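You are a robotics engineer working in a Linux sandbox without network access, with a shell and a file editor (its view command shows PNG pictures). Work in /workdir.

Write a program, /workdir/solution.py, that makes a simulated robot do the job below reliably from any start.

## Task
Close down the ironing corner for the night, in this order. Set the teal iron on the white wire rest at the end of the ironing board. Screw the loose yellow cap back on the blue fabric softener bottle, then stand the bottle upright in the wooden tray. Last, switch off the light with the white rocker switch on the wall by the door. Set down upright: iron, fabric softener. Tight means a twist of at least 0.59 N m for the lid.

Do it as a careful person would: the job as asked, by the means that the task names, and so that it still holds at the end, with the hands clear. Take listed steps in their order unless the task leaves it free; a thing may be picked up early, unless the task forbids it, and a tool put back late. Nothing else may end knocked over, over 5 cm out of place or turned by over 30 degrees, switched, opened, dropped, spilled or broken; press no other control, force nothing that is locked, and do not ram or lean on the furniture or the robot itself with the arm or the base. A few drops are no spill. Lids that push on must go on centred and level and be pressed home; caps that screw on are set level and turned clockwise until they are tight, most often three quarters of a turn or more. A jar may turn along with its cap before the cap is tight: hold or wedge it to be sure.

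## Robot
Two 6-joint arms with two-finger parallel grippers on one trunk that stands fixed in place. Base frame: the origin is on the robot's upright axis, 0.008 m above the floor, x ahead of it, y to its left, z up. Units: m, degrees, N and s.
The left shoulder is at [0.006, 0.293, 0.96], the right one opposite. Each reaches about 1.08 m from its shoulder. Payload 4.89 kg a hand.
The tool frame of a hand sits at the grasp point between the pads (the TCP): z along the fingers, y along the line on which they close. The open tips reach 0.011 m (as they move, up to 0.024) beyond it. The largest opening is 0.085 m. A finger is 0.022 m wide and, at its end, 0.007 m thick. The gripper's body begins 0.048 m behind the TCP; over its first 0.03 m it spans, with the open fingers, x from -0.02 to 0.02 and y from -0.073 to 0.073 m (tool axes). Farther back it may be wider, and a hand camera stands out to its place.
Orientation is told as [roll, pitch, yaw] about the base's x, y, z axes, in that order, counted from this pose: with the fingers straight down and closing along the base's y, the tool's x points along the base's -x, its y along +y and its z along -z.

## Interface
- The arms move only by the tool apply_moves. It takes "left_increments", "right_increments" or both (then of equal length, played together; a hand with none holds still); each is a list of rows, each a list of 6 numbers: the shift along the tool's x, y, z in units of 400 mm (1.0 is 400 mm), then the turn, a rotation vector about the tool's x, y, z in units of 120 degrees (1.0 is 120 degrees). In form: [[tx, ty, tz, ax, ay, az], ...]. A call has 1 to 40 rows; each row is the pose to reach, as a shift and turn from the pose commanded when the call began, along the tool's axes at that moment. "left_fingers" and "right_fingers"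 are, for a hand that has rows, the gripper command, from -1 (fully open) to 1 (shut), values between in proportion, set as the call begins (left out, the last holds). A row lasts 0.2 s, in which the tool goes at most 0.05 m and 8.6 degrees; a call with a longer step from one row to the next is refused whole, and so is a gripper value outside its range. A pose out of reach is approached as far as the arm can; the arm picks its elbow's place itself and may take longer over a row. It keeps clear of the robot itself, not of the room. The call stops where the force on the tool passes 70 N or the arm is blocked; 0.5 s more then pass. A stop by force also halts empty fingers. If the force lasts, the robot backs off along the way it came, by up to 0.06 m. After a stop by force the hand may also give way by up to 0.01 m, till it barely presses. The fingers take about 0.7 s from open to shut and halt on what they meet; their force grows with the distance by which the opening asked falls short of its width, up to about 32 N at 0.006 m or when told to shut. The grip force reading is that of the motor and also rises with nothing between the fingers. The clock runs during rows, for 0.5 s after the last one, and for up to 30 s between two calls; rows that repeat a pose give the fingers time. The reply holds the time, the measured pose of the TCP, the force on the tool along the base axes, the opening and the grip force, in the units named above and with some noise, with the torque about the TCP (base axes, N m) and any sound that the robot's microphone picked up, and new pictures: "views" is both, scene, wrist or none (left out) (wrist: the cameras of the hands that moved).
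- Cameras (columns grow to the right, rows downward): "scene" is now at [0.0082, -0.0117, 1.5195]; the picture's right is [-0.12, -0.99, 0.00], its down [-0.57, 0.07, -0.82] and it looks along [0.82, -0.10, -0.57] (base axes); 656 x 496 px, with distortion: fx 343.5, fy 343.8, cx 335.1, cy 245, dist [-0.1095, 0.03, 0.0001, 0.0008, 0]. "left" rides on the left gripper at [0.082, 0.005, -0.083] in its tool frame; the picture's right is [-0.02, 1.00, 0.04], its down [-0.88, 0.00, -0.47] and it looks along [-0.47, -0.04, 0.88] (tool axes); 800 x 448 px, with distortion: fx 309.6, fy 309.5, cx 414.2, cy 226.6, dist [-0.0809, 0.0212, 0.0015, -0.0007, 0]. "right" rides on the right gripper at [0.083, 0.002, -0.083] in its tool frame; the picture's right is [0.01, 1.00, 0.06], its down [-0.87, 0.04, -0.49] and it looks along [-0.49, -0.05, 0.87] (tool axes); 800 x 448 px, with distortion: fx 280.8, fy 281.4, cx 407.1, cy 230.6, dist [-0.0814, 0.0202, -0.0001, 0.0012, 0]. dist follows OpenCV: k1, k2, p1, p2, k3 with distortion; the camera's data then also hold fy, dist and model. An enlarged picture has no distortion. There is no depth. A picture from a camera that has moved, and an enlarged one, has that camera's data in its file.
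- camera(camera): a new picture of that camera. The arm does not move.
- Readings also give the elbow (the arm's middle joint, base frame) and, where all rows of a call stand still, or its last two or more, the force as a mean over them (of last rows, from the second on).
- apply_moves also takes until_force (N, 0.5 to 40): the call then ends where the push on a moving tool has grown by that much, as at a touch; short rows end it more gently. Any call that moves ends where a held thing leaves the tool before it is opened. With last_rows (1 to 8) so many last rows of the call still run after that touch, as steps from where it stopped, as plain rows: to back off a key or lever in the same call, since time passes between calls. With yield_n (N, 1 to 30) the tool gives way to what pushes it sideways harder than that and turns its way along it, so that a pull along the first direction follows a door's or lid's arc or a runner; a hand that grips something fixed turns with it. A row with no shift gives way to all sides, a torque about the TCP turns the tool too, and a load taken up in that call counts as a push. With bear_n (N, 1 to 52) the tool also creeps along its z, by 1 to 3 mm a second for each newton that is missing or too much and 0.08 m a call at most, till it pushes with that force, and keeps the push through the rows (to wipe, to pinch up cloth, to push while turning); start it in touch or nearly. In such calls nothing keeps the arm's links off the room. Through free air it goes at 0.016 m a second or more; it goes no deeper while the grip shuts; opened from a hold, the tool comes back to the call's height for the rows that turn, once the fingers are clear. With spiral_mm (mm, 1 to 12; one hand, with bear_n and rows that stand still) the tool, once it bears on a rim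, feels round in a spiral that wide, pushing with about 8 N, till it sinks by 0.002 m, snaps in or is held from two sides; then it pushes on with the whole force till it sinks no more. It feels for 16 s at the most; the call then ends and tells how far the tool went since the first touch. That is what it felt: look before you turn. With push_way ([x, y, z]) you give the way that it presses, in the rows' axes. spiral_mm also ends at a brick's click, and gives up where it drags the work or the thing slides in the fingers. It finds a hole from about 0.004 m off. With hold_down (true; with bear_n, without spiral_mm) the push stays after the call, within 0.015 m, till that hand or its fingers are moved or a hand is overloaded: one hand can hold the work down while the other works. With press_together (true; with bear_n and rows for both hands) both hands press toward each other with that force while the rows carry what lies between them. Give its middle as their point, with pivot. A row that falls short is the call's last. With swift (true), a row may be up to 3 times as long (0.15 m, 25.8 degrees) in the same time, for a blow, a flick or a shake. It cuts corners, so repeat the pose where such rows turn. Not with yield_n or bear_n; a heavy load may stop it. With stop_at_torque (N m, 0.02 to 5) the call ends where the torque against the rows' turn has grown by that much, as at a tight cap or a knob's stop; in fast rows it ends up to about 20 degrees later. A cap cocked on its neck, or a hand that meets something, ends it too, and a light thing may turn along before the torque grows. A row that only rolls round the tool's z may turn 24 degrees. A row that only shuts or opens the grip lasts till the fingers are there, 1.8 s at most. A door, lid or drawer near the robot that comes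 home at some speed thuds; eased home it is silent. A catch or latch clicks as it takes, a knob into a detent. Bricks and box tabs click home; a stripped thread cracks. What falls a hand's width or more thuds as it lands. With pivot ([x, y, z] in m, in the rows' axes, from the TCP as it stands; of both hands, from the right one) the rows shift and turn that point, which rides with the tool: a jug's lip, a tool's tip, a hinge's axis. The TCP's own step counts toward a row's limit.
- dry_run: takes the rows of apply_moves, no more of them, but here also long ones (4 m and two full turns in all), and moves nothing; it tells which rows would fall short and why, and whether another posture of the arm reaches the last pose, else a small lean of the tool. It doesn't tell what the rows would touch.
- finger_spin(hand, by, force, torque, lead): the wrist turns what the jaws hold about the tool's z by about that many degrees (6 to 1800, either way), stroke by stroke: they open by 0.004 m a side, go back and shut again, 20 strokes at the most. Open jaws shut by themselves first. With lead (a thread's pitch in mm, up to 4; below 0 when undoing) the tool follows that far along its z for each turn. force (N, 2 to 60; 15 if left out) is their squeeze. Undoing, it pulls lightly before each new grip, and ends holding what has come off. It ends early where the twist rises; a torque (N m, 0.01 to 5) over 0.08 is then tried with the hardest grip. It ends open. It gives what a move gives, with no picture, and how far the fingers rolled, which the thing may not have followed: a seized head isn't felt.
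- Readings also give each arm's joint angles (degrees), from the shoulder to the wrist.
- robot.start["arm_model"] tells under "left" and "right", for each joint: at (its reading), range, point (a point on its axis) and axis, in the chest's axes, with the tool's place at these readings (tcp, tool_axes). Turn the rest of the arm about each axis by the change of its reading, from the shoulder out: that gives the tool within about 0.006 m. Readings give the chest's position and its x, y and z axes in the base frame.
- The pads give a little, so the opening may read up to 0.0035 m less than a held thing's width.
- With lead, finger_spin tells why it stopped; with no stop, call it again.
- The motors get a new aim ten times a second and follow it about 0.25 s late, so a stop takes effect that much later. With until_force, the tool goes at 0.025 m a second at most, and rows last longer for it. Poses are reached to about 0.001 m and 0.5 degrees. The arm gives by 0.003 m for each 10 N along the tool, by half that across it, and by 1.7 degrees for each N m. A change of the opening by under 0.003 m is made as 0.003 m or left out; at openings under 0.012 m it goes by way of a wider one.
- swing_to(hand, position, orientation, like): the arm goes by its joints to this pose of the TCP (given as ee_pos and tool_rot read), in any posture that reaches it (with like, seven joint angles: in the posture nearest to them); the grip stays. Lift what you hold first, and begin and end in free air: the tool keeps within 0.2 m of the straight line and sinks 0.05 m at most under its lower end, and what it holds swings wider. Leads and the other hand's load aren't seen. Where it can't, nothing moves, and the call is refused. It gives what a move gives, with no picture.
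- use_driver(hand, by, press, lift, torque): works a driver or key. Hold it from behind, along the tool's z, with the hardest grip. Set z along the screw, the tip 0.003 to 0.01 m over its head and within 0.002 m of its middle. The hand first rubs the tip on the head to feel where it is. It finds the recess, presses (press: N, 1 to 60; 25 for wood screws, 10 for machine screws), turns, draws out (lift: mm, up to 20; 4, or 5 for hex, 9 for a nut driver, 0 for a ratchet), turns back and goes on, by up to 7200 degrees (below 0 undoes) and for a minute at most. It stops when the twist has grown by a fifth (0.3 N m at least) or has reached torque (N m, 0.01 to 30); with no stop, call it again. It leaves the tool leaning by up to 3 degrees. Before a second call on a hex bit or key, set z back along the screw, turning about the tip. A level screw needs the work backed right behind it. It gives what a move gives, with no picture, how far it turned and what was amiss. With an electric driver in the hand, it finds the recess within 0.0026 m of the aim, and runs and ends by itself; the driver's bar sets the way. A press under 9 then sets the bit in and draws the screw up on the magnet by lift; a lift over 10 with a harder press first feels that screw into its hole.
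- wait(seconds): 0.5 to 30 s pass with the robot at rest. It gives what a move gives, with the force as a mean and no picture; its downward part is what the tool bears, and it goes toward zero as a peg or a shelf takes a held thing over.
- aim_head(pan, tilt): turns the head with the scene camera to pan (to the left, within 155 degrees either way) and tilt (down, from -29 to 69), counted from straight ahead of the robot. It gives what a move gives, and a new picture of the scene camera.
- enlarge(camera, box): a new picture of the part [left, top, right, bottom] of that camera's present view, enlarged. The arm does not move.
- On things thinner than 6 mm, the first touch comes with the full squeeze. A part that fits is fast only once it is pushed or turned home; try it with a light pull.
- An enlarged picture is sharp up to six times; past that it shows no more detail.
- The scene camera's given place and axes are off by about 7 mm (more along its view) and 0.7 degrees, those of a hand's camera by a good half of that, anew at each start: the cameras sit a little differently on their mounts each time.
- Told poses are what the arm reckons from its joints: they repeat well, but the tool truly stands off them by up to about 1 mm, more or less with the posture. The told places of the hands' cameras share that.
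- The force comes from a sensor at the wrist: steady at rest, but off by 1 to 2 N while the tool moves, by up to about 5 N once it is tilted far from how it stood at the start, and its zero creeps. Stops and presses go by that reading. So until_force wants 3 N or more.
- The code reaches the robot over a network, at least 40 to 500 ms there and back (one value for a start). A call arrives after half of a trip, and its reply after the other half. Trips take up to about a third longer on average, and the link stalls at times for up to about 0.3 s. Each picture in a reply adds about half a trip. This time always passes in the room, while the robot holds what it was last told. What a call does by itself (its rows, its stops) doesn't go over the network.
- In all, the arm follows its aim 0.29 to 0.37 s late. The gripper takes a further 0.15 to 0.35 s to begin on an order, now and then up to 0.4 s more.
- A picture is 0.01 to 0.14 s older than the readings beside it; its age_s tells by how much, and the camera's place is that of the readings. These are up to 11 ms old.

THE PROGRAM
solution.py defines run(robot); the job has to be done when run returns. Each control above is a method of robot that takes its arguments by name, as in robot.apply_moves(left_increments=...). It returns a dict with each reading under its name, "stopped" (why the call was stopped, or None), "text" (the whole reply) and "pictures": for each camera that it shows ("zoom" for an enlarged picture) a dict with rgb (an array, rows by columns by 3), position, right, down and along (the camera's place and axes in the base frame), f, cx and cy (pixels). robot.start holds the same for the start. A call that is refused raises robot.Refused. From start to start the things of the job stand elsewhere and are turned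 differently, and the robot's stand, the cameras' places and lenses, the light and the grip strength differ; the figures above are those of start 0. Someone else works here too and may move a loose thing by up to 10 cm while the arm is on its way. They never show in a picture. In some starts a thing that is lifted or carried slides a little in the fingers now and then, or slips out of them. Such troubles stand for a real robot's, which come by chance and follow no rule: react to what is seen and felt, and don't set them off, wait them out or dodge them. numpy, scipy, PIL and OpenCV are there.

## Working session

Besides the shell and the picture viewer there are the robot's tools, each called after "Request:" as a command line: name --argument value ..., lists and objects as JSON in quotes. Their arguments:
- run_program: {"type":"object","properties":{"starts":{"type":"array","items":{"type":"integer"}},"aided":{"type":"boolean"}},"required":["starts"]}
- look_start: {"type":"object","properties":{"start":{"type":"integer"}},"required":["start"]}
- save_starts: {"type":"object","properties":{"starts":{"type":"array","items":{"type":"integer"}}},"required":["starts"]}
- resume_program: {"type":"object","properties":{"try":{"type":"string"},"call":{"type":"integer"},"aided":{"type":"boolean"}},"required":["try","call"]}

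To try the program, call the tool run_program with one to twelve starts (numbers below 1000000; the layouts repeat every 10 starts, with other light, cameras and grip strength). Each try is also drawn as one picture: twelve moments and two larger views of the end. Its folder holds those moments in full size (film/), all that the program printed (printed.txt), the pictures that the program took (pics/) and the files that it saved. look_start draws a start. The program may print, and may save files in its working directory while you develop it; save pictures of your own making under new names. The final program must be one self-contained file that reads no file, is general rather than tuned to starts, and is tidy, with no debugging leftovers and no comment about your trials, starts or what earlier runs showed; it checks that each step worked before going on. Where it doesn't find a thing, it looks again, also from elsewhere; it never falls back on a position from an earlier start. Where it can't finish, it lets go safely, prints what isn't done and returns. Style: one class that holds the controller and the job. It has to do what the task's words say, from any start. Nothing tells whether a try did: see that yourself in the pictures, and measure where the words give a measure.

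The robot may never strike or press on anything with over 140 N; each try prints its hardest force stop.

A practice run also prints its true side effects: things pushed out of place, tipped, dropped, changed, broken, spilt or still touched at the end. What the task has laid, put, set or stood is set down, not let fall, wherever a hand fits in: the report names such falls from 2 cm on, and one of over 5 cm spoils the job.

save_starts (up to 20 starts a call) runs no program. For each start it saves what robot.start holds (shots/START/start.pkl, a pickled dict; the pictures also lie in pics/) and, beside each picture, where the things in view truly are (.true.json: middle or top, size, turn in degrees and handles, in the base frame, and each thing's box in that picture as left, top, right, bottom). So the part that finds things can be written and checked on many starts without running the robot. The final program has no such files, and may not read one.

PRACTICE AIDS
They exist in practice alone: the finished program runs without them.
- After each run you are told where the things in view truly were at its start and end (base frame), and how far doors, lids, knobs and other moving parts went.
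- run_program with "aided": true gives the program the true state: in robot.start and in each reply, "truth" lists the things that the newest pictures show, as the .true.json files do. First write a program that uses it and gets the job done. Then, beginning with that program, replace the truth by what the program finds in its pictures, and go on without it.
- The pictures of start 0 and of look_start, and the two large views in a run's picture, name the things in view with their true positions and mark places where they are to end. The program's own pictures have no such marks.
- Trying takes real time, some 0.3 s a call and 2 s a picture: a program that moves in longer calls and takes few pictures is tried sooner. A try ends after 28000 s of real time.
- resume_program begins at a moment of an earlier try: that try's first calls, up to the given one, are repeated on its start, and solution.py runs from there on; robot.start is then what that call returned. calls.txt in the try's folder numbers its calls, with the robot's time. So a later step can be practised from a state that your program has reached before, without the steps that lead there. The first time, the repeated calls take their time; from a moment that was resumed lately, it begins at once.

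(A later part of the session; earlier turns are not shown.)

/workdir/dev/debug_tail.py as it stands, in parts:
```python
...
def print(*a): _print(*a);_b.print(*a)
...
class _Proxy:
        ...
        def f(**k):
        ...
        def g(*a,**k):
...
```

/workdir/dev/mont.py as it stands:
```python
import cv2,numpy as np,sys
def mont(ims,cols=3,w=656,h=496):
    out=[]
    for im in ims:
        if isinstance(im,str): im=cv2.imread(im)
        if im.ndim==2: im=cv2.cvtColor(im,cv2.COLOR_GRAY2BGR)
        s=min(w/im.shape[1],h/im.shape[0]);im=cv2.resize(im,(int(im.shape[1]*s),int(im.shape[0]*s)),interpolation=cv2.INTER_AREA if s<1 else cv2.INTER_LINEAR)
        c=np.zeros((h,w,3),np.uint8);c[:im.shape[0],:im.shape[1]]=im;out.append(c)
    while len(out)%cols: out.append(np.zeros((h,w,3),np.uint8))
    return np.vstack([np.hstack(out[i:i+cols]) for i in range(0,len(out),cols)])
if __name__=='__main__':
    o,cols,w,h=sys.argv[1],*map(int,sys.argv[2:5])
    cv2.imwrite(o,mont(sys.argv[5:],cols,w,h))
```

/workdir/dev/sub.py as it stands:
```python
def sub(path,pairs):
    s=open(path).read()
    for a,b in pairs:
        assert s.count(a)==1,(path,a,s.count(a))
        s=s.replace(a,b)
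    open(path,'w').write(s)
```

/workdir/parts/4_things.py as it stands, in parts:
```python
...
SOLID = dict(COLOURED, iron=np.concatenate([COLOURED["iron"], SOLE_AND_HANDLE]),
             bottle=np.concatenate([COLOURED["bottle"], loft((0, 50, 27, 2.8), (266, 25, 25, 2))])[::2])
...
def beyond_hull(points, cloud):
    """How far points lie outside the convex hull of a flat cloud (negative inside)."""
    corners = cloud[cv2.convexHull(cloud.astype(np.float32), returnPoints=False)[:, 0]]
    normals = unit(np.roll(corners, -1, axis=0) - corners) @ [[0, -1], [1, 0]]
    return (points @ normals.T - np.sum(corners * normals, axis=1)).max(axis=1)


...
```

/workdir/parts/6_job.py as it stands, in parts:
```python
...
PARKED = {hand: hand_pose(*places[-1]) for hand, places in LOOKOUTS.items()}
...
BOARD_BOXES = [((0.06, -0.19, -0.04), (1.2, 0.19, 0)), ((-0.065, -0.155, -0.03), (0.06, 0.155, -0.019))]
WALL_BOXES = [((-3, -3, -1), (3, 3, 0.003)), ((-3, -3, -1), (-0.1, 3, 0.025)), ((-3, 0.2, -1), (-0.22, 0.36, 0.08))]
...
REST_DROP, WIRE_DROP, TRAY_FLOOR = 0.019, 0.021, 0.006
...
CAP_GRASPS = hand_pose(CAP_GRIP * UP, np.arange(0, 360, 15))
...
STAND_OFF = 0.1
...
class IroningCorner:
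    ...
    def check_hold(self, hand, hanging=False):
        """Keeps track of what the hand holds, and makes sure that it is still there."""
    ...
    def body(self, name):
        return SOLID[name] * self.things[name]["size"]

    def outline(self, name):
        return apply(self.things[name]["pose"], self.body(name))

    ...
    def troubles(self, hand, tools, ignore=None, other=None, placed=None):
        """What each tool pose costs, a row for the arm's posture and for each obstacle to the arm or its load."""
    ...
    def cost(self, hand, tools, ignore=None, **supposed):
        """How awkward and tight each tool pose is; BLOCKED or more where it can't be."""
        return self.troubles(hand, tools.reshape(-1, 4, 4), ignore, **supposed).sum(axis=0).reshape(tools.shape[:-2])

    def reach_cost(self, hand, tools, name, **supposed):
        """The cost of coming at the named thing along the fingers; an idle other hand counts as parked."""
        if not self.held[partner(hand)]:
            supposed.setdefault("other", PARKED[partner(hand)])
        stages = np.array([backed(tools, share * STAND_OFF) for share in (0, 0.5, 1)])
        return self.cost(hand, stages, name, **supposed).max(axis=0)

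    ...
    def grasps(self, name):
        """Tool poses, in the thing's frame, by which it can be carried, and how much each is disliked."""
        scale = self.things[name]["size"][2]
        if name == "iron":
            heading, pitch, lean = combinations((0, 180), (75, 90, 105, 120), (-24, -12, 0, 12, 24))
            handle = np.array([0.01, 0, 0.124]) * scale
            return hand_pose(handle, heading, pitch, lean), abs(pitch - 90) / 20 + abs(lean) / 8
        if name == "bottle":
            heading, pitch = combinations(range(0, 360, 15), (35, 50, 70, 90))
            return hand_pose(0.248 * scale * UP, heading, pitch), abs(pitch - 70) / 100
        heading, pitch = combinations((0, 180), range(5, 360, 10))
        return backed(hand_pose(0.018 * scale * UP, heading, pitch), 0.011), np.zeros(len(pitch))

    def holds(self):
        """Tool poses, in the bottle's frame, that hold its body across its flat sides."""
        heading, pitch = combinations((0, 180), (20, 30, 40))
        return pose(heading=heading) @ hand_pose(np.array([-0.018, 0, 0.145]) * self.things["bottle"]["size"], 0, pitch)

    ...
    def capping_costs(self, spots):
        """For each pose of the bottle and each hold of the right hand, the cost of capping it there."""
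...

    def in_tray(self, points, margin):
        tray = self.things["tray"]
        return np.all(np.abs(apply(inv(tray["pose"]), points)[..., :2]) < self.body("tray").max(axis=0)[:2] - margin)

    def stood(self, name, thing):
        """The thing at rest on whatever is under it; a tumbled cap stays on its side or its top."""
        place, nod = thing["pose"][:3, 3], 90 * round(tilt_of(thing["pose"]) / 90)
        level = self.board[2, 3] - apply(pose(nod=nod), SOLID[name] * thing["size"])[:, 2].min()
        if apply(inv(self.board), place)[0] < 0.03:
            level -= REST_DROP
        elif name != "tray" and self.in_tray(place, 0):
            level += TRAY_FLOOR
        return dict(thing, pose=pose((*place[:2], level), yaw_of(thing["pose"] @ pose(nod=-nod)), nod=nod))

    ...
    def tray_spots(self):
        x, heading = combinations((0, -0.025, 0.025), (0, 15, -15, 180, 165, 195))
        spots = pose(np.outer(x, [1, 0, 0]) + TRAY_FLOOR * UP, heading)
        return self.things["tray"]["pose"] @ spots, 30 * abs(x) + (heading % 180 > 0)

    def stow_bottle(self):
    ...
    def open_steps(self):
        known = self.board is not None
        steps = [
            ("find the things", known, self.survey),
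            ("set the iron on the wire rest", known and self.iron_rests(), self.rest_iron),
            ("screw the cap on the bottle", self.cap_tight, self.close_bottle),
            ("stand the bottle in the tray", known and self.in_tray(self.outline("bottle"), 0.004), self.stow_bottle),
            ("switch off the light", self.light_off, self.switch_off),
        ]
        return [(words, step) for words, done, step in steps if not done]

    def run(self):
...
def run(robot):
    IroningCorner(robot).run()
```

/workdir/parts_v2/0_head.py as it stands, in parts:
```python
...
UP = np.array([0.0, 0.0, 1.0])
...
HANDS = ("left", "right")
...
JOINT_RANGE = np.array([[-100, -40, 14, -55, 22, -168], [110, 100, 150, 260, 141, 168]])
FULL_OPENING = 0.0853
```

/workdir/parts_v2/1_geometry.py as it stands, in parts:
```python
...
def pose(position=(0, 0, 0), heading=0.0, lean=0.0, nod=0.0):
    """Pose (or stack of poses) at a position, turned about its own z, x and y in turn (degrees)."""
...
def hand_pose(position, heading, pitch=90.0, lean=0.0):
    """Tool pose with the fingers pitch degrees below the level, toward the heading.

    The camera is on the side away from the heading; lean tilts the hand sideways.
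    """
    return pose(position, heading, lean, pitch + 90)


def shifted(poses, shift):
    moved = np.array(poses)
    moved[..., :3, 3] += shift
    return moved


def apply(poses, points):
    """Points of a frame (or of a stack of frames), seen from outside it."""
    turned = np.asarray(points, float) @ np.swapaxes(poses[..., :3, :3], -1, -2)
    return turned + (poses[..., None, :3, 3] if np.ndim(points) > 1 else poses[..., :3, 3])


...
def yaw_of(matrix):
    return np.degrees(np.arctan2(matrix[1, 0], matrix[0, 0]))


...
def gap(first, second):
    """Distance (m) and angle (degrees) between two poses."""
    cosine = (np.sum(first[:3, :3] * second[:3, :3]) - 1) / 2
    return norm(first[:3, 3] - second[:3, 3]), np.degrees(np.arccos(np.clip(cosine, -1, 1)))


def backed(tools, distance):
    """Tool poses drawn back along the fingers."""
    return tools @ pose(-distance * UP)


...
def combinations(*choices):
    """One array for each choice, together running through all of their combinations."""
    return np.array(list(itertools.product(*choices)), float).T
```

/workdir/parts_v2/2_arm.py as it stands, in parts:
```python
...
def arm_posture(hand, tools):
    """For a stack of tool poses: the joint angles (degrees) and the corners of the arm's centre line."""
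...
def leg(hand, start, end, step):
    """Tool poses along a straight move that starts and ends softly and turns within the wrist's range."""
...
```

```bash
cd /workdir; cat > dev/t_plan.py <<'E'
# planning only, with a kinematic stand-in for the robot and true poses
import os
os.environ['OMP_NUM_THREADS']=os.environ['OPENBLAS_NUM_THREADS']='1'
exec(open('dev/data.py').read())
import builtins
START=dict(pickle.load(open('shots/0/start.pkl','rb')),pictures={})
def foot(n,p):
    c=cv2.convexHull(apply(p,SOLID[n])[:,:2].astype(np.float32))[:,0]
    return np.concatenate([np.linspace(a,b,8) for a,b in zip(c,np.roll(c,1,0))])
def valid(P,room):
    F={n:foot(n,p) for n,p in P.items()}
    for n,p in P.items():
        if abs(p[1,3])>{'cap':.16,'bottle':.15}.get(n,.115) or p[0,3]<.1 or abs(F[n][:,1]).max()>.225 or F[n][:,0].min()<.03: return False
    return all(beyond_hull(F[a],F[b]).min()>room for a,b in itertools.permutations(P,2))
def layout(rng):
    U=rng.uniform
    while 1:
        P={'iron':pose((U(.1,.23),U(-.11,.08),0),U(-180,180)),'bottle':pose((U(.26,.5),U(-.15,.14),0),U(-180,180)),'cap':pose((.34,.1,0)),'tray':pose((U(.5,.75),U(-.1,.1),0),U(-180,180))}
        if valid(P,.02): break
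    return pose(heading=U(37,53))@pose((U(.2,.42),-U(.33,.5),U(.865,.895))),P,pose((U(-.23,0),-U(.235,.4),.321),0,-90)
class Fake(IroningCorner):
    def __init__(s,seed):
        class R: pass
        r=R();r.start=START;r.Refused=KeyError;s.rng=np.random.default_rng(seed);s.out=[]
        s.w={h:FULL_OPENING for h in HANDS};super().__init__(r);s.rows=0;s.worst=0;s.high=0
        s.victim=[None,'iron','bottle','cap','tray'][seed%5];s.expect=0
    def say(s,*a): s.out.append(' '.join(map(str,a)))
    def measured(s,h): return s.aim[h] if hasattr(s,'aim') else super().measured(h)
    def width(s,h): return s.w[h]
    def load(s,h): return 9
    def call(s,c,**k): return {'stopped':'torque asked','fingers rolled':250}
    def play(s,h,tools,**o):
        al=np.concatenate([s.aim[h][None],tools]);g=np.array([gap(a,b) for a,b in zip(al,al[1:])]).max(0)
        assert g[0]<.05 and g[1]<8.6,g
        q=arm_posture(h,al)[0]
        if abs(np.diff(q,axis=0)).max()>30 or (q<JOINT_RANGE[0]-3).any() or (q>JOINT_RANGE[1]+3).any(): s.say('Trying JOINTS',h,q.min(0).round(),q.max(0).round())
        s.rows+=len(tools);s.aim[h]=tools[-1]
    def grip(s,h,o): s.w[h]=o or s.expect
    def feel(s,h,goal,force):
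        s.play(h,leg(h,s.aim[h],goal if force in(6,12) else shifted(goal,0.025*UP if force!=4 else .012*UP),.01));s.check_hold(h);return force!=6
    def take(s,name,plan,width):
        s.expect=width;r=super().take(name,plan,width);s.expect=0;B=inv(s.board)
        s.say('  take',name,r[0],Rotation.from_matrix((B@s.aim[r[0]])[:3,:3]).as_euler('ZXY',degrees=True).round(),'from',(B@s.things[name]['pose'])[:2,3],None if r[1] is None else ((B@r[1])[:3,3],round(yaw_of(B@r[1]))));return r
    def route(s,h,goal):
        t0=time.time();c=super().route(h,goal)
        tools=np.concatenate([leg(h,*p,.02) for p in zip([s.aim[h]]+c,c)]);k=s.cost(h,tools);s.worst=max(s.worst,k.max())
        up=0
        if s.held[h] and s.held[h]['name']!='cap': up=(tools@s.held[h]['pose'])[:,2,3].max()-s.board[2,3];s.high=max(s.high,up)
        if k.max()>2.5 or up>.05: s.say('      route',h,bool(s.held[h]),len(c),k[[0,-1]],k.max().round(1),'up',round(up,3),f'{time.time()-t0:.1f}s')
        return c
    def scene_changed(s,h,focus=None):
        n=s.victim
        if n and (focus==n or n=='tray' and s.cap_tight and s.held[h]):
            s.victim=None;P={k:inv(s.board)@t['pose'] for k,t in s.things.items() if not(n=='tray' and k=='bottle') and (k!='iron' or n=='iron')}
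            for _ in range(30):
                a=s.rng.uniform(0,7);Q=dict(P);Q[n]=shifted(P[n],s.rng.uniform(.04,.1)*np.array([np.cos(a),np.sin(a),0]))
                if valid(Q,.008):
                    s.things[n]['pose']=s.board@Q[n];s.say('  moved',n,Q[n][:2,3]);return True
        return False
    def observe(s,*a): return dict.fromkeys(s.things,False)
    def look(s,h): return None
    def feel_cap_top(s): super().feel_cap_top();return True
    def overview(s): s.lit=getattr(s,'lit',1000)/10;return {'rgb':np.array([s.lit])}
    def survey(s):
        for hand in HANDS: s.aim[hand]=PARKED[hand]
        s.board,P,sw=layout(s.rng);s.switch=s.board@sw
        s.things={n:{'pose':s.board@p,'size':np.ones(3),'match':1} for n,p in P.items()}
        s.say('  robot',inv(s.board)[:2,3],round(yaw_of(s.board)),*[f'{n} {p[:2,3]} {yaw_of(p):.0f}' for n,p in P.items()],'sw',sw[:2,3])
        s.boxes += [(s.board, *box) for box in BOARD_BOXES];s.walls += [(s.switch, *box) for box in WALL_BOXES]
match_thing=lambda v,n,st,**k:dict(st[0])
if __name__=='__main__':
  a,b=map(int,sys.argv[1:3]);W=[];bad=0
  for st in range(a,b):
    t0=time.time();f=Fake(st);print=f.say;f.run();W.append((f.worst,f.high,time.time()-t0))
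    fail='Not done' in f.out[-1];bad+=fail
    if b-a==1 or any('Trying' in l for l in f.out): builtins.print(st,'FAIL' if fail else 'ok','\n'+'\n'.join(dict.fromkeys(f.out)),flush=True)
  W=np.array(W);builtins.print('failed',bad,'of',b-a,'worst cost pct',np.percentile(W[:,0],[50,90,99]),'high>5cm',(W[:,1]>.05).mean(),'time',W[:,2].mean())
E
(timeout 570 python3 dev/t_plan.py 0 80 > /tmp/p1.txt 2>&1 & timeout 570 python3 dev/t_plan.py 80 160 > /tmp/p2.txt 2>&1; wait); cat /tmp/p1.txt /tmp/p2.txt | cut -c1-200 | head -150
```

```text
1 FAIL 
  robot [-0.37  0.42] 37 iron [0.17 0.07] -128 bottle [ 0.49 -0.06] -28 cap [0.34 0.1 ] 0 tray [ 0.71 -0.02] 18 sw [-0.05 -0.29]
  moved iron [0.19 0.  ]
  take iron right [-128.    0.  180.] from [0.19 0.  ] (array([-0.01, -0.  , -0.02]), -90)
  take bottle left [-73.   0. 140.] from [ 0.49 -0.06] (array([0.15, 0.1 , 0.  ]), -15)
  take bottle right [-15.   0. 110.] from [0.15 0.1 ] None
  take cap left [-45.   0. 180.] from [0.34 0.1 ] None
      route left True 3 [5.3  1.92] 5.3 up 0 0.7s
Trying to stand the bottle in the tray: no hand can bring the bottle to its place.
Not done: stand the bottle in the tray; switch off the light.
9 ok 
  robot [-0.31  0.34] 44 iron [ 0.21 -0.06] 37 bottle [0.45 0.06] 150 cap [0.34 0.1 ] 0 tray [0.72 0.08] -170 sw [-0.04 -0.4 ]
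  take iron left [-143.    0.  180.] from [ 0.21 -0.06] (array([-0.01, -0.  , -0.02]), 90)
  take bottle left [-105.    0.  160.] from [0.45 0.06] (array([ 0.36, -0.04,  0.  ]), -150)
  take bottle right [ 30.   0. 110.] from [ 0.36 -0.04] None
  take cap left [-30.   0. 180.] from [0.34 0.1 ] None
      route left True 4 [5.33 1.92] 5.3 up 0 0.8s
  take bottle left [-15.   0. 160.] from [ 0.36 -0.04] (array([0.72, 0.08, 0.01]), -170)
  moved tray [0.76 0.04]
Trying to stand the bottle in the tray: the left arm has no free way.
      route left True 3 [0.27 0.  ] 0.3 up 0.067 0.0s
  take bottle left [-30.   0. 140.] from [ 0.36 -0.04] (array([0.76, 0.04, 0.01]), -170)
The ironing corner is closed down.
14 FAIL 
  robot [-0.37  0.46] 38 iron [0.14 0.01] 67 bottle [0.43 0.14] 124 cap [0.34 0.1 ] 0 tray [ 0.61 -0.09] -98 sw [-0.01 -0.29]
  take iron right [-113.    0.  180.] from [0.14 0.01] (array([-0.01,  0.  , -0.02]), 90)
  take bottle left [-86.   0. 160.] from [0.43 0.14] (array([0.19, 0.07, 0.  ]), 150)
  take bottle right [-30.   0. 120.] from [0.19 0.07] None
  take cap left [-45.   0. 180.] from [0.34 0.1 ] None
      route left True 3 [5.3  1.95] 5.3 up 0 0.9s
Trying to stand the bottle in the tray: no hand can bring the bottle to its place.
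Not done: stand the bottle in the tray; switch off the light.
32 FAIL 
  robot [-0.34  0.37] 41 iron [ 0.23 -0.03] -72 bottle [0.44 0.08] 78 cap [0.34 0.1 ] 0 tray [ 0.72 -0.08] 155 sw [-0.01 -0.29]
  take iron left [-72.   0. 180.] from [ 0.23 -0.03] (array([-0.01,  0.  , -0.02]), -90)
  moved bottle [0.5  0.13]
  take bottle left [ 33.   0. 160.] from [0.5  0.13] (array([0.15, 0.1 , 0.  ]), -15)
  take bottle right [-15.   0. 120.] from [0.15 0.1 ] None
  take cap left [-45.   0. 180.] from [0.34 0.1 ] None
      route left True 3 [5.3  1.92] 5.3 up 0 0.7s
  take bottle left [-45.   0. 125.] from [0.15 0.1 ] (array([ 0.72, -0.08,  0.01]), -25)
Trying to stand the bottle in the tray: the left arm has no free way.
Not done: stand the bottle in the tray; switch off the light.
34 ok 
  robot [-0.4   0.45] 52 iron [0.1  0.06] -93 bottle [ 0.42 -0.01] 104 cap [0.34 0.1 ] 0 tray [0.72 0.08] 8 sw [-0.19 -0.38]
  take iron left [-93.   0. 180.] from [0.1  0.06] (array([-0.01, -0.  , -0.02]), -90)
  take bottle left [-31.  -0. 160.] from [ 0.42 -0.01] (array([0.15, 0.11, 0.  ]), 75)
      route right False 4 [0.   2.94] 2.9 up 0 0.5s
  take bottle right [ 75.  -0. 110.] from [0.15 0.11] None
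  take cap left [-45.   0. 180.] from [0.34 0.1 ] None
      route left True 3 [5.3  1.92] 5.3 up 0 0.6s
      route right False 4 [2.94 0.  ] 2.9 up 0 0.5s
  take bottle left [-135.    0.  140.] from [0.15 0.1 ] (array([0.72, 0.08, 0.01]), -172)
  moved tray [0.76 0.09]
Trying to stand the bottle in the tray: the left arm has no free way.
      route left True 3 [0.55 0.  ] 0.6 up 0.067 0.0s
  take bottle left [-165.    0.  125.] from [0.15 0.1 ] (array([0.76, 0.09, 0.01]), -172)
The ironing corner is closed down.
38 ok 
  robot [-0.33  0.38] 50 iron [ 0.15 -0.07] 83 bottle [ 0.27 -0.09] -155 cap [0.34 0.1 ] 0 tray [ 0.56 -0.06] -102 sw [-0.12 -0.24]
  take iron left [-97.   0. 165.] from [ 0.15 -0.07] (array([-0.01,  0.  , -0.02]), 90)
  take bottle left [-20.   0. 160.] from [ 0.27 -0.09] (array([ 0.39, -0.03,  0.  ]), 180)
  take bottle right [ -0.   0. 120.] from [ 0.39 -0.03] None
      route left False 3 [0.   5.71] 5.7 up 0 0.1s
  moved cap [0.42 0.05]
Trying to screw the cap on the bottle: the left hand doesn't get at the cap.
  take bottle left [-30.   0. 160.] from [ 0.39 -0.03] (array([ 0.33, -0.07,  0.  ]), 150)
      route right False 4 [0.   4.29] 4.4 up 0 0.4s
  take bottle right [-30.   0. 120.] from [ 0.33 -0.07] None
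  take cap left [-30.   0. 180.] from [0.42 0.05] None
      route left True 4 [5.3  1.97] 5.3 up 0 0.8s
      route right False 4 [4.29 0.  ] 4.4 up 0 0.5s
  take bottle left [ 15.   0. 160.] from [ 0.33 -0.07] (array([ 0.56, -0.06,  0.01]), 78)
The ironing corner is closed down.
43 FAIL 
  robot [-0.41  0.48] 44 iron [ 0.18 -0.1 ] -173 bottle [0.46 0.02] -99 cap [0.34 0.1 ] 0 tray [ 0.69 -0.05] -29 sw [-0.17 -0.3 ]
  take iron right [-173.    0. -165.] from [ 0.18 -0.1 ] (array([-0.01, -0.  , -0.02]), -90)
  take bottle left [ -9.  -0. 140.] from [0.46 0.02] (array([0.15, 0.1 , 0.  ]), 165)
  take bottle right [-15.   0. 110.] from [0.15 0.1 ] None
  moved cap [0.4 0.1]
  take cap left [-45.   0. 180.] from [0.4 0.1] None
      route left True 4 [4.85 1.92] 6.3 up 0 0.8s
Trying to stand the bottle in the tray: no hand can bring the bottle to its place.
Not done: stand the bottle in the tray; switch off the light.
58 FAIL 
  robot [-0.42  0.45] 39 iron [0.21 0.03] 130 bottle [ 0.42 -0.09] 166 cap [0.34 0.1 ] 0 tray [0.73 0.07] -154 sw [-0.04 -0.37]
  take iron left [-50.   0. 180.] from [0.21 0.03] (array([-0.01,  0.  , -0.02]), 90)
  take bottle left [-29.   0. 125.] from [ 0.42 -0.09] (array([0.15, 0.11, 0.  ]), 75)
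  take bottle right [ 75.   0. 120.] from [0.15 0.11] None
  moved cap [0.37 0.14]
  take cap left [-45.   0. 180.] from [0.37 0.14] None
      route left True 3 [5.3  1.92] 5.3 up 0 0.8s
Trying to stand the bottle in the tray: no hand can bring the bottle to its place.
Not done: stand the bottle in the tray; switch off the light.
69 ok 
  robot [-0.37  0.45] 48 iron [ 0.18 -0.01] 131 bottle [ 0.44 -0.01] 114 cap [0.34 0.1 ] 0 tray [ 0.64 -0.01] -177 sw [-0.06 -0.24]
  take iron left [-49.   0. 180.] from [ 0.18 -0.01] (array([-0.01,  0.  , -0.02]), 90)
  take bottle left [-66.   0. 160.] from [ 0.44 -0.01] (array([0.18, 0.07, 0.  ]), 150)
  take bottle right [-30.   0. 120.] from [0.18 0.07] None
  take cap left [-45.   0. 180.] from [0.34 0.1 ] None
      route left True 4 [5.31 1.92] 5.3 up 0 0.9s
  take bottle left [-75.   0. 140.] from [0.18 0.07] (array([ 0.64, -0.01,  0.01]), -177)
  moved tray [0.72 0.01]
Trying to stand the bottle in the tray: the left arm has no free way.
      route left True 3 [1.47 0.  ] 1.5 up 0.067 0.0s
  take bottle left [-75.   0. 125.] from [0.19 0.07] (array([0.72, 0.01, 0.01]), -177)
The ironing corner is closed down.
72 FAIL 
  robot [-0.41  0.35] 47 iron [ 0.23 -0.04] -113 bottle [ 0.36 -0.06] -19 cap [0.34 0.1 ] 0 tray [ 0.72 -0.09] -169 sw [-0.22 -0.32]
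  take iron left [-113.    0. -165.] from [ 0.23 -0.04] (array([-0.01,  0.  , -0.02]), -90)
  moved bottle [ 0.29 -0.06]
  take bottle left [-109.   -0.  160.] from [ 0.29 -0.06] (array([0.22, 0.07, 0.  ]), 45)
      route right False 4 [0.   4.98] 5.0 up 0 0.5s
  take bottle right [ 45.  -0. 120.] from [0.22 0.07] None
  take cap left [-45.   0. 180.] from [0.34 0.1 ] None
      route left True 3 [9.97 1.92] 10.0 up 0 0.8s
      route right False 4 [4.98 0.  ] 5.0 up 0 0.5s
  take bottle left [-30.   0. 125.] from [0.22 0.07] (array([ 0.7 , -0.09,  0.01]), 11)
Trying to stand the bottle in the tray: the left arm has no free way.
Not done: stand the bottle in the tray; switch off the light.
83 FAIL 
  robot [-0.41  0.46] 46 iron [ 0.18 -0.02] 23 bottle [ 0.43 -0.03] 11 cap [0.34 0.1 ] 0 tray [0.61 0.02] 140 sw [-0.13 -0.24]
  take iron left [-157.    0.  180.] from [ 0.18 -0.02] (array([-0.01,  0.  , -0.02]), 90)
  take bottle left [-19.   0. 140.] from [ 0.43 -0.03] (array([0.18, 0.07, 0.  ]), -30)
      route right False 3 [0.   5.02] 5.0 up 0 0.0s
  take bottle right [-30.   0. 120.] from [0.18 0.07] None
  moved cap [0.3  0.07]
Trying to screw the cap on the bottle: the left hand doesn't get at the cap.
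      route right False 3 [4.58 0.  ] 4.6 up 0 0.0s
Trying to screw the cap on the bottle: the hands don't both get at the bottle.
Not done: screw the cap on the bottle; stand the bottle in the tray; switch off the light.
99 ok 
  robot [-0.26  0.48] 47 iron [ 0.18 -0.04] 100 bottle [ 0.49 -0.05] -95 cap [0.34 0.1 ] 0 tray [0.67 0.01] 97 sw [-0.06 -0.35]
  take iron right [ -80.    0. -180.] from [ 0.18 -0.04] (array([-0.01,  0.  , -0.02]), 90)
  take bottle left [-35.   0. 140.] from [ 0.49 -0.05] (array([0.18, 0.07, 0.  ]), -120)
  take bottle right [ 60.   0. 120.] from [0.18 0.07] None
  take cap left [-60.   0. 180.] from [0.34 0.1 ] None
      route left True 4 [5.3  1.92] 5.3 up 0 0.9s
  take bottle left [-75.   0. 140.] from [0.18 0.07] (array([0.67, 0.01, 0.01]), -83)
  moved tray [ 0.73 -0.05]
Trying to stand the bottle in the tray: the left arm has no free way.
      route left True 3 [0.02 0.  ] 0.1 up 0.067 0.0s
  take bottle left [-90.   0. 125.] from [0.18 0.07] (array([ 0.73, -0.05,  0.01]), -83)
The ironing corner is closed down.
101 FAIL 
  robot [-0.38  0.45] 41 iron [ 0.22 -0.04] 103 bottle [ 0.4  -0.06] 152 cap [0.34 0.1 ] 0 tray [ 0.72 -0.03] 170 sw [-0.22 -0.38]
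  moved iron [0.16 0.01]
  take iron right [-77.   0. 180.] from [0.16 0.01] (array([-0.01,  0.  , -0.02]), 90)
  take bottle left [-13.   0. 140.] from [ 0.4  -0.06] (array([0.15, 0.11, 0.  ]), 75)
  take bottle right [ 75.   0. 110.] from [0.15 0.11] None
```

```bash
cd /workdir; python3 - <<'E'
exec(open('dev/sub.py').read())
sub('parts/6_job.py',[
('''        stages = np.array([backed(tools, share * STAND_OFF) for share in (0, 0.5, 1)])
''','''        stages = np.array([tools, backed(tools, STAND_OFF / 2), backed(tools, STAND_OFF), shifted(tools, 0.05 * UP)])
'''),
('(35, 50, 70, 90))','(15, 33, 50, 70, 90))'),
('''        x, heading = combinations((0, -0.025, 0.025), (0, 15, -15, 180, 165, 195))
        spots = pose(np.outer(x, [1, 0, 0]) + TRAY_FLOOR * UP, heading)
        return self.things["tray"]["pose"] @ spots, 30 * abs(x) + (heading % 180 > 0)
''','''        """Places for the bottle in the tray, disliked the more the nearer they are to its rim."""
        x, y, heading = combinations((0, -0.035, 0.035), (0, -0.025, 0.025), range(0, 360, 15))
        spots = pose(np.column_stack([x, y, 0 * x + TRAY_FLOOR]), heading)
        room = self.tray_room(apply(self.things["tray"]["pose"] @ spots, self.body("bottle"))).min(axis=1)
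        best = np.argsort(-room)[:max(np.sum(room > 0.015), 6)]
        return self.things["tray"]["pose"] @ spots[best], (0.025 / room[best]) ** 2
'''),
('''    def in_tray(self, points, margin):
        tray = self.things["tray"]
        return np.all(np.abs(apply(inv(tray["pose"]), points)[..., :2]) < self.body("tray").max(axis=0)[:2] - margin)
''','''    def tray_room(self, points):
        """How far points lie inside the tray's outer rim, seen from above."""
        inside = self.body("tray").max(axis=0) - np.abs(apply(inv(self.things["tray"]["pose"]), points))
        return inside[..., :2].min(axis=-1)
'''),
('self.in_tray(place, 0)','self.tray_room(place) > 0'),
('self.in_tray(self.outline("bottle"), 0.004)','self.tray_room(self.outline("bottle")).min() > 0'),
])
E
(timeout 570 python3 dev/t_plan.py 0 70 > /tmp/p1.txt 2>&1 & timeout 570 python3 dev/t_plan.py 70 140 > /tmp/p2.txt 2>&1; wait); cat /tmp/p1.txt /tmp/p2.txt | grep -v '^      route' | cut -c1-200 | head -120
```

```text
14 FAIL 
  robot [-0.37  0.46] 38 iron [0.14 0.01] 67 bottle [0.43 0.14] 124 cap [0.34 0.1 ] 0 tray [ 0.61 -0.09] -98 sw [-0.01 -0.29]
  take iron right [-113.    0.  180.] from [0.14 0.01] (array([-0.01,  0.  , -0.02]), 90)
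  take bottle left [-86.   0. 160.] from [0.43 0.14] (array([0.19, 0.07, 0.  ]), 150)
  take bottle right [-30.   0. 120.] from [0.19 0.07] None
  take cap left [-45.   0. 180.] from [0.34 0.1 ] None
  take bottle left [-45.   0. 105.] from [0.19 0.07] (array([ 0.61, -0.06,  0.01]), 142)
  moved tray [ 0.68 -0.03]
Trying to stand the bottle in the tray: the left arm has no free way.
  take bottle left [-150.   -0.  105.] from [0.19 0.07] (array([0.66, 0.01, 0.01]), -98)
  take bottle left [-150.    0.  105.] from [0.19 0.07] (array([0.66, 0.01, 0.01]), -98)
Not done: stand the bottle in the tray; switch off the light.
38 ok 
  robot [-0.33  0.38] 50 iron [ 0.15 -0.07] 83 bottle [ 0.27 -0.09] -155 cap [0.34 0.1 ] 0 tray [ 0.56 -0.06] -102 sw [-0.12 -0.24]
  take iron left [-97.   0. 165.] from [ 0.15 -0.07] (array([-0.01,  0.  , -0.02]), 90)
  take bottle left [-20.   0. 160.] from [ 0.27 -0.09] (array([ 0.39, -0.03,  0.  ]), 180)
  take bottle right [ -0.   0. 120.] from [ 0.39 -0.03] None
  moved cap [0.42 0.05]
Trying to screw the cap on the bottle: the left hand doesn't get at the cap.
  take bottle left [-30.   0. 160.] from [ 0.39 -0.03] (array([ 0.33, -0.07,  0.  ]), 150)
  take bottle right [-30.   0. 120.] from [ 0.33 -0.07] None
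  take cap left [-30.   0. 180.] from [0.42 0.05] None
  take bottle left [ -0.   0. 160.] from [ 0.33 -0.07] (array([ 0.56, -0.06,  0.01]), 93)
The ironing corner is closed down.
78 FAIL 
  robot [-0.39  0.46] 39 iron [0.2  0.08] 161 bottle [ 0.47 -0.13] -24 cap [0.34 0.1 ] 0 tray [ 0.64 -0.05] -55 sw [-0.17 -0.4 ]
  take iron right [-19.   0. 180.] from [0.2  0.08] (array([-0.01,  0.  , -0.02]), 90)
  take bottle left [-69.  -0. 105.] from [ 0.47 -0.13] (array([0.15, 0.11, 0.  ]), -105)
Trying to screw the cap on the bottle: the left arm has no free way.
  take bottle left [-69.   0. 105.] from [ 0.47 -0.13] (array([0.15, 0.11, 0.  ]), -105)
Not done: screw the cap on the bottle; stand the bottle in the tray; switch off the light.
83 FAIL 
  robot [-0.41  0.46] 46 iron [ 0.18 -0.02] 23 bottle [ 0.43 -0.03] 11 cap [0.34 0.1 ] 0 tray [0.61 0.02] 140 sw [-0.13 -0.24]
  take iron left [-157.    0.  180.] from [ 0.18 -0.02] (array([-0.01,  0.  , -0.02]), 90)
  take bottle left [-19.   0. 140.] from [ 0.43 -0.03] (array([0.18, 0.07, 0.  ]), -30)
  take bottle right [-30.   0. 120.] from [0.18 0.07] None
  moved cap [0.3  0.07]
Trying to screw the cap on the bottle: the left hand doesn't get at the cap.
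Trying to screw the cap on the bottle: the hands don't both get at the bottle.
Not done: screw the cap on the bottle; stand the bottle in the tray; switch off the light.
109 FAIL 
  robot [-0.41  0.38] 38 iron [0.22 0.02] 106 bottle [ 0.34 -0.1 ] 1 cap [0.34 0.1 ] 0 tray [ 0.6  -0.05] 2 sw [-0.04 -0.27]
  take iron left [-74.   0. 180.] from [0.22 0.02] (array([-0.01,  0.  , -0.02]), 90)
Trying to screw the cap on the bottle: no hand can bring the bottle to its place.
Not done: screw the cap on the bottle; stand the bottle in the tray; switch off the light.
```

```bash
cd /workdir; cat > /tmp/a.py <<'E'
import sys;sys.argv=['x'];__name__='m'
exec(open('dev/t_plan.py').read())
class F2(Fake):
    def attempt(s,w,step,*a): step(*a)
    def route(s,h,goal):
        try: return super().route(h,goal)
        except RuntimeError:
            t=leg(h,s.aim[h],goal,.04);print(np.c_[arm_posture(h,t)[0].round(),s.troubles(h,t).T.round()].astype(int));raise
for seed in (14,78,109,83):
    f=F2(seed)
    try: f.run()
    except RuntimeError as e: print(seed,e)
    if seed in(109,83):
        f.held={h:None for h in HANDS};f.w={h:FULL_OPENING for h in HANDS}
        for y in (.14,.105,.07,.035,0):
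          for x in (.12,.15,.185,.22):
            sp=f.board@pose((x,y,0),np.arange(0,180,15));H=sp[:,None]@f.holds()
            print(x,y,'hold',f.reach_cost('right',H,'bottle').min(1).round().astype(int),'all',f.capping_costs(sp).min().round(1))
E
timeout 500 python3 /tmp/a.py
```

```text
[[  1  69  18 162  77  -4   1   0   0   0   0   0   0   0   0   0   0   1   0   0   0   0   0]
 [ -1  70  17 161  75  -4   2   0   0   0   0   0   0   0   0   0   0   1   0   0   0   0   0]
 [ -3  71  15 160  73  -5   2   0   0   0   0   0   0   0   0   0   0   1   0   0   0   0   0]
 [ -4  72  13 159  72  -5 102   0   0   0   0   0   0   0   0   0   0   1   0   0   0   0   0]]
14 the left arm has no free way
[[   6   61   36  170   67   -7    0    0    0    0    0    0    0    0    0    0    0    0    0    0    0    0    0    0    0]
 [   6   59   40  172   64   -8    0    0    0    0    0    0    0    0    0    0    0    0    0    0    0    0    0    0    0]
 [   5   56   45  174   59   -9    0    0    0    0    0    0    0    0    0    0    0    0    0    0    0    0    0    0    0]
 [   4   53   51  175   53  -12    0    0    0    0    0    0    0    0    0    0    0    0    0    0    0    0    0    0    0]
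 [   3   50   57  175   46  -15    0    0    0    0    0    0    0    0    0    0    0    0    0    0    0    0    0    0    0]
 [   2   47   62  174   39  -19    0    0    0    0    0    0    0    0    0    0    0    0    0    0    0    0    0    0    0]
 [   1   44   67  171   31  -26    1    0    0    0    0    0    0    0    0    0    0    0    0    0    0    0    0    0    0]
 [   0   40   72  163   24  -36    2    0    0    0    0    0    0    0    0    0    0    0    0    0    0    0    0    0    0]
 [  -1   36   76  148   19  -52  103    0    0    0    0    0    0    0    0    0    0    0    0    0    0    0    0    0    0]
 [  -1   31   79  123   15  -76  103    0    0    0    0    0    0    0    0    0    0    0    0    0    0    0    0    0    0]
 [  -1   29   76   93   15 -102  103    0    0    0    0    0    0    0    0    0    0    0    0    0    0    0    0    0    0]
 [  -1   29   71   70   17 -121  103    0    0    0    0    0    0    0    0    0    0    0    0    0    0    0    0    0    0]
 [   0   30   67   56   20 -133  102    0    0    0    0    0    0    0    0    0    0    0    0    0    0    0    0    0    0]
 [   0   30   65   48   23 -140    2    0    0    0    0    0    0    0    0    0    0    0    0    0    0    0    0    0    0]
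 [   1   31   64   44   24 -144    2    0    0    0    0    0    0    0    0    0    0    0    0    0    0    0    0    0    0]
 [   1   31   64   42   25 -145    2    0    0    0    0    0    0    0    0    0    0    0    0    0    0    0    0    0    0]]
78 the left arm has no free way
109 no hand can bring the bottle to its place
0.12 0.14 hold [105 106 109 113 114 230 135 133 149 105 105   4] all 27.1
0.15 0.14 hold [105 106 109   8 116 124 137 233 165 105 105   8] all 133.9
0.185 0.14 hold [ 10 106   6   1   9 123 139 173 197 105 105 105] all 139.0
0.22 0.14 hold [  4   3   1   0   5 123 233 154 206 105 105 105] all 172.6
0.12 0.105 hold [105 105 107 111 214 222 148 180 134 116   7 105] all 133.0
0.15 0.105 hold [105 105 107   8 214 219 237 213 145 125 105 105] all 133.7
0.185 0.105 hold [105 105   6 110 214 216 206 163 168 131 105   9] all 135.5
0.22 0.105 hold [  5   3   1   8 132 175 221 142 184 139 105   5] all 245.0
0.12 0.07 hold [105 105 106 108 112 114 143 153 122 111 107 105] all inf
0.15 0.07 hold [105 105 106 108 112 214 130 179 130 114 107 105] all inf
0.185 0.07 hold [105 105   6 108 112 214 215 153 147 119   8 105] all 131.3
0.22 0.07 hold [  4   3   3 108 111 214 215 126 158 125   8   4] all 131.0
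0.12 0.035 hold [105 105 105 107 109 112 137 135 114 118 133 105] all inf
0.15 0.035 hold [105 105 105 107 109 112 118 152 119  11 127 105] all 136.6
0.185 0.035 hold [105 105 105 106 109 112 110 141 131 111   6 105] all 130.7
0.22 0.035 hold [  4   3 105 106 109 111 113 117 137 115   4   3] all 128.9
0.12 0 hold [105 105 105 105 107 109 128 122  13 132 132 108] all 138.1
0.15 0 hold [105 105 105 105 107 109 112 133 111  11 125 108] all 136.0
0.185 0 hold [105 105 105 105 107 109   8 128 119   6   6 108] all 131.5
0.22 0 hold [  4   5 105 105 107 109 110 112 122   8   1   3] all inf
83 the left hand doesn't get at the cap
0.12 0.14 hold [105 107 110 130  10 133 158 200 148 110 105   4] all 25.9
0.15 0.14 hold [105 107 110   8   8 137 242 222 166 110 105   6] all 138.2
0.185 0.14 hold [  9 107   6   1 110 141 237 169 195 110 105   5] all 175.8
0.22 0.14 hold [  3   3   1   0 112 146 233 154 183 111 105   6] all 236.3
0.12 0.105 hold [105 105 108 112 214 193 147 175 131 115   6 105] all 25.9
0.15 0.105 hold [105 106 108  11 138 200 139 193 146 118   8 105] all 138.6
0.185 0.105 hold [105 106   6   6 139 206 223 152 168 127 106   7] all 266.0
0.22 0.105 hold [  4   3   1   6 143 216 221 138 160 138 106   3] all 192.8
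0.12 0.07 hold [105 105 106 109 112 214 136 154 121  10 114 105] all 136.4
0.15 0.07 hold [105 105 106 109 112 214 127 165 129 111 114 105] all inf
0.185 0.07 hold [105 105   6 109 113 215 215 137 146 115   4 105] all 130.9
0.22 0.07 hold [  4   3   1 110 113 215 216 124 140 123   5   3] all 169.9
0.12 0.035 hold [105 105 105 107 110 112 126 138 113 116 132 106] all inf
0.15 0.035 hold [105 105 105 107 110 112 116 142 119   7 125 106] all 133.6
0.185 0.035 hold [105 105 106 107 110 112 110 125 129   9   5 106] all 130.8
0.22 0.035 hold [  4   3 106 108 110 112 113 114 123 113   2   3] all 252.4
0.12 0 hold [105 105 105 106 108 109 117 125   9 131 132 131] all 133.3
0.15 0 hold [105 105 105 106 108 109   9 126 112   9 125 132] all inf
0.185 0 hold [105 105 105 106 108 110   5 115 116   4   6 110] all inf
0.22 0 hold [  4   4 105 106 108 110 111   8 112   6   1   3] all inf
```

```bash
cd /workdir; cat > /tmp/a.py <<'E'
import sys;sys.argv=['x'];__name__='m'
exec(open('dev/t_plan.py').read())
class F2(Fake):
    def attempt(s,w,step,*a): step(*a)
for seed in (109,):
    f=F2(seed)
    try: f.run()
    except RuntimeError as e: print(seed,e)
    f.held={h:None for h in HANDS};f.w={h:FULL_OPENING for h in HANDS}
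    picks=f.things['cap']['pose']@CAP_GRASPS
    print(apply(inv(f.board),arm_posture('left',picks[:1])[1][0]))
    for y in (.14,.07,0,-.07):
      for x in (.15,.22,.29,.36,.43):
        sp=f.board@pose((x,y,0),np.arange(0,180,15));H=sp[:,None]@f.holds();c=f.reach_cost('right',H,'bottle');i,j=np.unravel_index(c.argmin(),c.shape)
        sup={'other':H[i,j],'placed':{'bottle':sp[i]}};neck=apply(sp[i],.257*UP)
        t=f.troubles('left',picks,'cap',**sup);t=t[:,t.sum(0).argmin()]
        print(x,y,'hold',c.min().round(),'turn',f.cost('left',hand_pose(neck,np.arange(-90,61,30)),'bottle',**sup).max().round(),'pick',t.round().astype(int))
E
timeout 500 python3 /tmp/a.py
```

```text
109 no hand can bring the bottle to its place
[[-0.11  0.67  0.09]
 [-0.19  0.57  0.09]
 [-0.    0.4   0.43]
 [ 0.09  0.5   0.43]
 [ 0.35  0.27  0.27]
 [ 0.27  0.17  0.27]
 [ 0.34  0.1   0.27]]
0.15 0.14 hold 8.0 turn 122.0 pick [0 0 1 0 0 3 0 0 0 0 0 0]
0.22 0.14 hold 0.0 turn 122.0 pick [  0   0 153   0   0   3   0   0   0   0   0   1]
0.29 0.14 hold 0.0 turn 122.0 pick [  0   0 182   0   0   3   0   0   0   0   0 125]
0.36 0.14 hold 0.0 turn 122.0 pick [  0   0 163   0   0   3   0   0   0   0   0 154]
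0.43 0.14 hold 0.0 turn 8.0 pick [  0   0 111   0   0   3   0   0   0   0   0 221]
0.15 0.07 hold 105.0 turn 121.0 pick [  0   0   0   0   0   3   0   0   0   0   0 267]
0.22 0.07 hold 3.0 turn 122.0 pick [0 0 3 0 0 3 0 0 0 0 0 0]
0.29 0.07 hold 0.0 turn 122.0 pick [  0   0 154   0   0   3   0   0   0   0   0   1]
0.36 0.07 hold 0.0 turn 121.0 pick [  0   0 182   0   0   3   0   0   0   0   0 144]
0.43 0.07 hold 0.0 turn 9.0 pick [  0   0 110   0   0   3   0   0   0   0   0 171]
0.15 0 hold 11.0 turn 122.0 pick [0 0 0 0 0 3 0 0 0 0 0 0]
0.22 0 hold 1.0 turn 121.0 pick [0 0 0 0 0 3 0 0 0 0 0 0]
0.29 0 hold 0.0 turn 121.0 pick [0 0 2 0 0 3 0 0 0 0 0 0]
0.36 0 hold 0.0 turn 224.0 pick [  0   0   5   0   0   3   0   0   0   0   0 114]
0.43 0 hold 0.0 turn 113.0 pick [  0   0   0   0   0   3   0   0   0   0   0 118]
0.15 -0.07 hold 3.0 turn 121.0 pick [0 0 0 0 0 3 0 0 0 0 0 0]
0.22 -0.07 hold 1.0 turn 123.0 pick [0 0 0 0 0 3 0 0 0 0 0 0]
0.29 -0.07 hold 0.0 turn 226.0 pick [0 0 0 0 0 3 0 0 0 0 0 0]
0.36 -0.07 hold 0.0 turn 226.0 pick [0 0 0 0 0 3 0 0 0 0 0 1]
0.43 -0.07 hold 0.0 turn 113.0 pick [0 0 0 0 0 3 0 0 0 0 0 0]
```

```bash
cd /workdir; cat > /tmp/a.py <<'E'
import sys;sys.argv=['x'];__name__='m'
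exec(open('dev/t_plan.py').read())
class F2(Fake):
    def attempt(s,w,step,*a): step(*a)
for seed in (109,83):
    f=F2(seed)
    try: f.run()
    except RuntimeError as e: print(seed,e)
    f.held={h:None for h in HANDS};f.w={h:FULL_OPENING for h in HANDS}
    picks=f.things['cap']['pose']@CAP_GRASPS
    for y in (.13,.07,0,-.07,-.13):
      for x in (.15,.22,.29,.36,.43):
        sp=f.board@pose((x,y,0),np.arange(0,180,15));H=sp[:,None]@f.holds();c=f.reach_cost('right',H,'bottle');c[:,2::3]+=120;i,j=np.unravel_index(c.argmin(),c.shape)
        sup={'other':H[i,j],'placed':{'bottle':sp[i]}};neck=apply(sp[i],.257*UP)
        t=np.max([f.troubles('left',backed(picks,d),'cap',**sup) for d in (0,.05,.1)],0);t=t[:,t.sum(0).argmin()]
        hh=f.troubles('right',np.array([backed(H[i,j],d) for d in (0,.06,.1)]),'bottle',other=PARKED['left'])
        print(x,y,i*15,j%3,'hold',hh.sum(0).round(),hh.max(1).round().astype(int)[:3],'turn',f.cost('left',hand_pose(neck,np.arange(-90,61,30)),'bottle',**sup).max().round(),f.reach_cost("left", hand_pose(neck[None], 0), "bottle").round(),'pick',t.round().astype(int)[[2,-1]])
E
timeout 500 python3 /tmp/a.py
```

```text
109 no hand can bring the bottle to its place
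0.15 0.13 150 1 hold [105. 105. 105.] [105   0   0] turn 8.0 [0.] pick [  0 158]
0.22 0.13 150 1 hold [105. 105. 105.] [105   0   0] turn 8.0 [0.] pick [140 177]
0.29 0.13 45 1 hold [2. 1. 4.] [0 2 0] turn 8.0 [0.] pick [166 122]
0.36 0.13 30 1 hold [0. 0. 0.] [0 0 0] turn 8.0 [0.] pick [188 140]
0.43 0.13 15 1 hold [0. 0. 0.] [0 0 0] turn 8.0 [105.] pick [114 238]
0.15 0.07 165 1 hold [105. 105. 105.] [105   0   0] turn 8.0 [0.] pick [  0 155]
0.22 0.07 165 1 hold [105. 105. 105.] [105   0   0] turn 8.0 [0.] pick [  3 162]
0.29 0.07 0 1 hold [105. 105. 105.] [105   0   0] turn 109.0 [0.] pick [146 149]
0.36 0.07 15 1 hold [0. 2. 0.] [0 2 0] turn 8.0 [105.] pick [182 143]
0.43 0.07 15 1 hold [0. 0. 0.] [0 0 0] turn 9.0 [105.] pick [110 180]
0.15 0 0 0 hold [105. 105. 105.] [105   0   0] turn 121.0 [0.] pick [  0 136]
0.22 0 0 1 hold [105. 105. 105.] [105   0   0] turn 116.0 [102.] pick [  0 120]
0.29 0 0 1 hold [105. 105. 105.] [105   0   0] turn 118.0 [105.] pick [  5 127]
0.36 0 150 1 hold [1. 0. 0.] [0 1 0] turn 111.0 [105.] pick [  7 155]
0.43 0 0 1 hold [0. 0. 0.] [0 0 0] turn 113.0 [105.] pick [  0 121]
0.15 -0.07 15 0 hold [105. 105. 105.] [105   0   0] turn 177.0 [105.] pick [  0 131]
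0.22 -0.07 15 0 hold [105. 105. 105.] [105   0   0] turn 173.0 [105.] pick [0 7]
0.29 -0.07 135 1 hold [3. 1. 1.] [0 3 0] turn 113.0 [105.] pick [0 1]
0.36 -0.07 135 1 hold [0. 0. 0.] [0 0 0] turn 113.0 [105.] pick [  0 132]
0.43 -0.07 165 1 hold [0. 0. 0.] [0 0 0] turn 113.0 [105.] pick [0 1]
0.15 -0.13 120 1 hold [9. 6. 9.] [2 8 0] turn 113.0 [105.] pick [0 0]
0.22 -0.13 120 1 hold [9. 2. 3.] [2 8 0] turn 113.0 [105.] pick [0 0]
0.29 -0.13 120 1 hold [1. 1. 2.] [2 0 0] turn 113.0 [105.] pick [0 5]
0.36 -0.13 150 1 hold [0. 0. 0.] [0 0 0] turn 113.0 [105.] pick [0 0]
0.43 -0.13 150 1 hold [1. 0. 0.] [1 0 0] turn 113.0 [105.] pick [0 0]
83 the left hand doesn't get at the cap
0.15 0.13 165 1 hold [105. 105. 105.] [105   0   0] turn 9.0 [0.] pick [114 332]
0.22 0.13 45 1 hold [3. 2. 7.] [1 2 0] turn 9.0 [0.] pick [206   7]
0.29 0.13 165 0 hold [105. 105. 105.] [105   0   0] turn 2.0 [0.] pick [138 150]
0.36 0.13 30 1 hold [1. 0. 0.] [0 1 0] turn 7.0 [0.] pick [117 203]
0.43 0.13 165 1 hold [105. 105. 105.] [105   0   0] turn 9.0 [105.] pick [  0 129]
0.15 0.07 0 1 hold [105. 105. 105.] [105   0   0] turn 121.0 [0.] pick [  2 304]
0.22 0.07 30 1 hold [ 8.  7. 19.] [0 8 0] turn 7.0 [0.] pick [127   7]
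0.29 0.07 30 1 hold [9. 4. 8.] [0 9 0] turn 7.0 [1.] pick [245 118]
0.36 0.07 15 1 hold [1. 2. 0.] [0 2 0] turn 9.0 [105.] pick [145 174]
0.43 0.07 0 1 hold [105. 105. 105.] [105   0   0] turn 231.0 [105.] pick [  1 131]
0.15 0 0 1 hold [105. 105. 105.] [105   0   0] turn 140.0 [102.] pick [  0 199]
0.22 0 0 0 hold [105. 105. 105.] [105   0   0] turn 121.0 [105.] pick [  9 175]
0.29 0 135 1 hold [5. 2. 2.] [0 4 0] turn 9.0 [105.] pick [126 190]
0.36 0 150 1 hold [2. 2. 0.] [0 2 0] turn 112.0 [105.] pick [115 192]
0.43 0 0 1 hold [105. 105. 105.] [105   0   0] turn 252.0 [105.] pick [0 2]
0.15 -0.07 120 1 hold [ 9.  7. 10.] [1 8 0] turn 109.0 [105.] pick [0 0]
0.22 -0.07 30 1 hold [105. 105. 105.] [105   0   0] turn 295.0 [105.] pick [  0 198]
0.29 -0.07 120 1 hold [2. 1. 2.] [1 1 0] turn 112.0 [105.] pick [  0 224]
0.36 -0.07 165 1 hold [0. 2. 0.] [0 2 0] turn 113.0 [105.] pick [0 8]
0.43 -0.07 15 1 hold [105. 105. 105.] [105   0   0] turn 298.0 [105.] pick [0 0]
0.15 -0.13 105 1 hold [  6. 102. 103.] [102   4   0] turn 114.0 [105.] pick [0 1]
0.22 -0.13 105 1 hold [  3. 102. 103.] [102   1   0] turn 114.0 [105.] pick [  0 148]
0.29 -0.13 120 1 hold [2. 1. 1.] [1 1 0] turn 112.0 [105.] pick [  0 138]
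0.36 -0.13 150 1 hold [0. 0. 0.] [0 0 0] turn 112.0 [105.] pick [0 0]
0.43 -0.13 45 1 hold [105. 105. 105.] [105   0   0] turn 334.0 [105.] pick [0 1]
```

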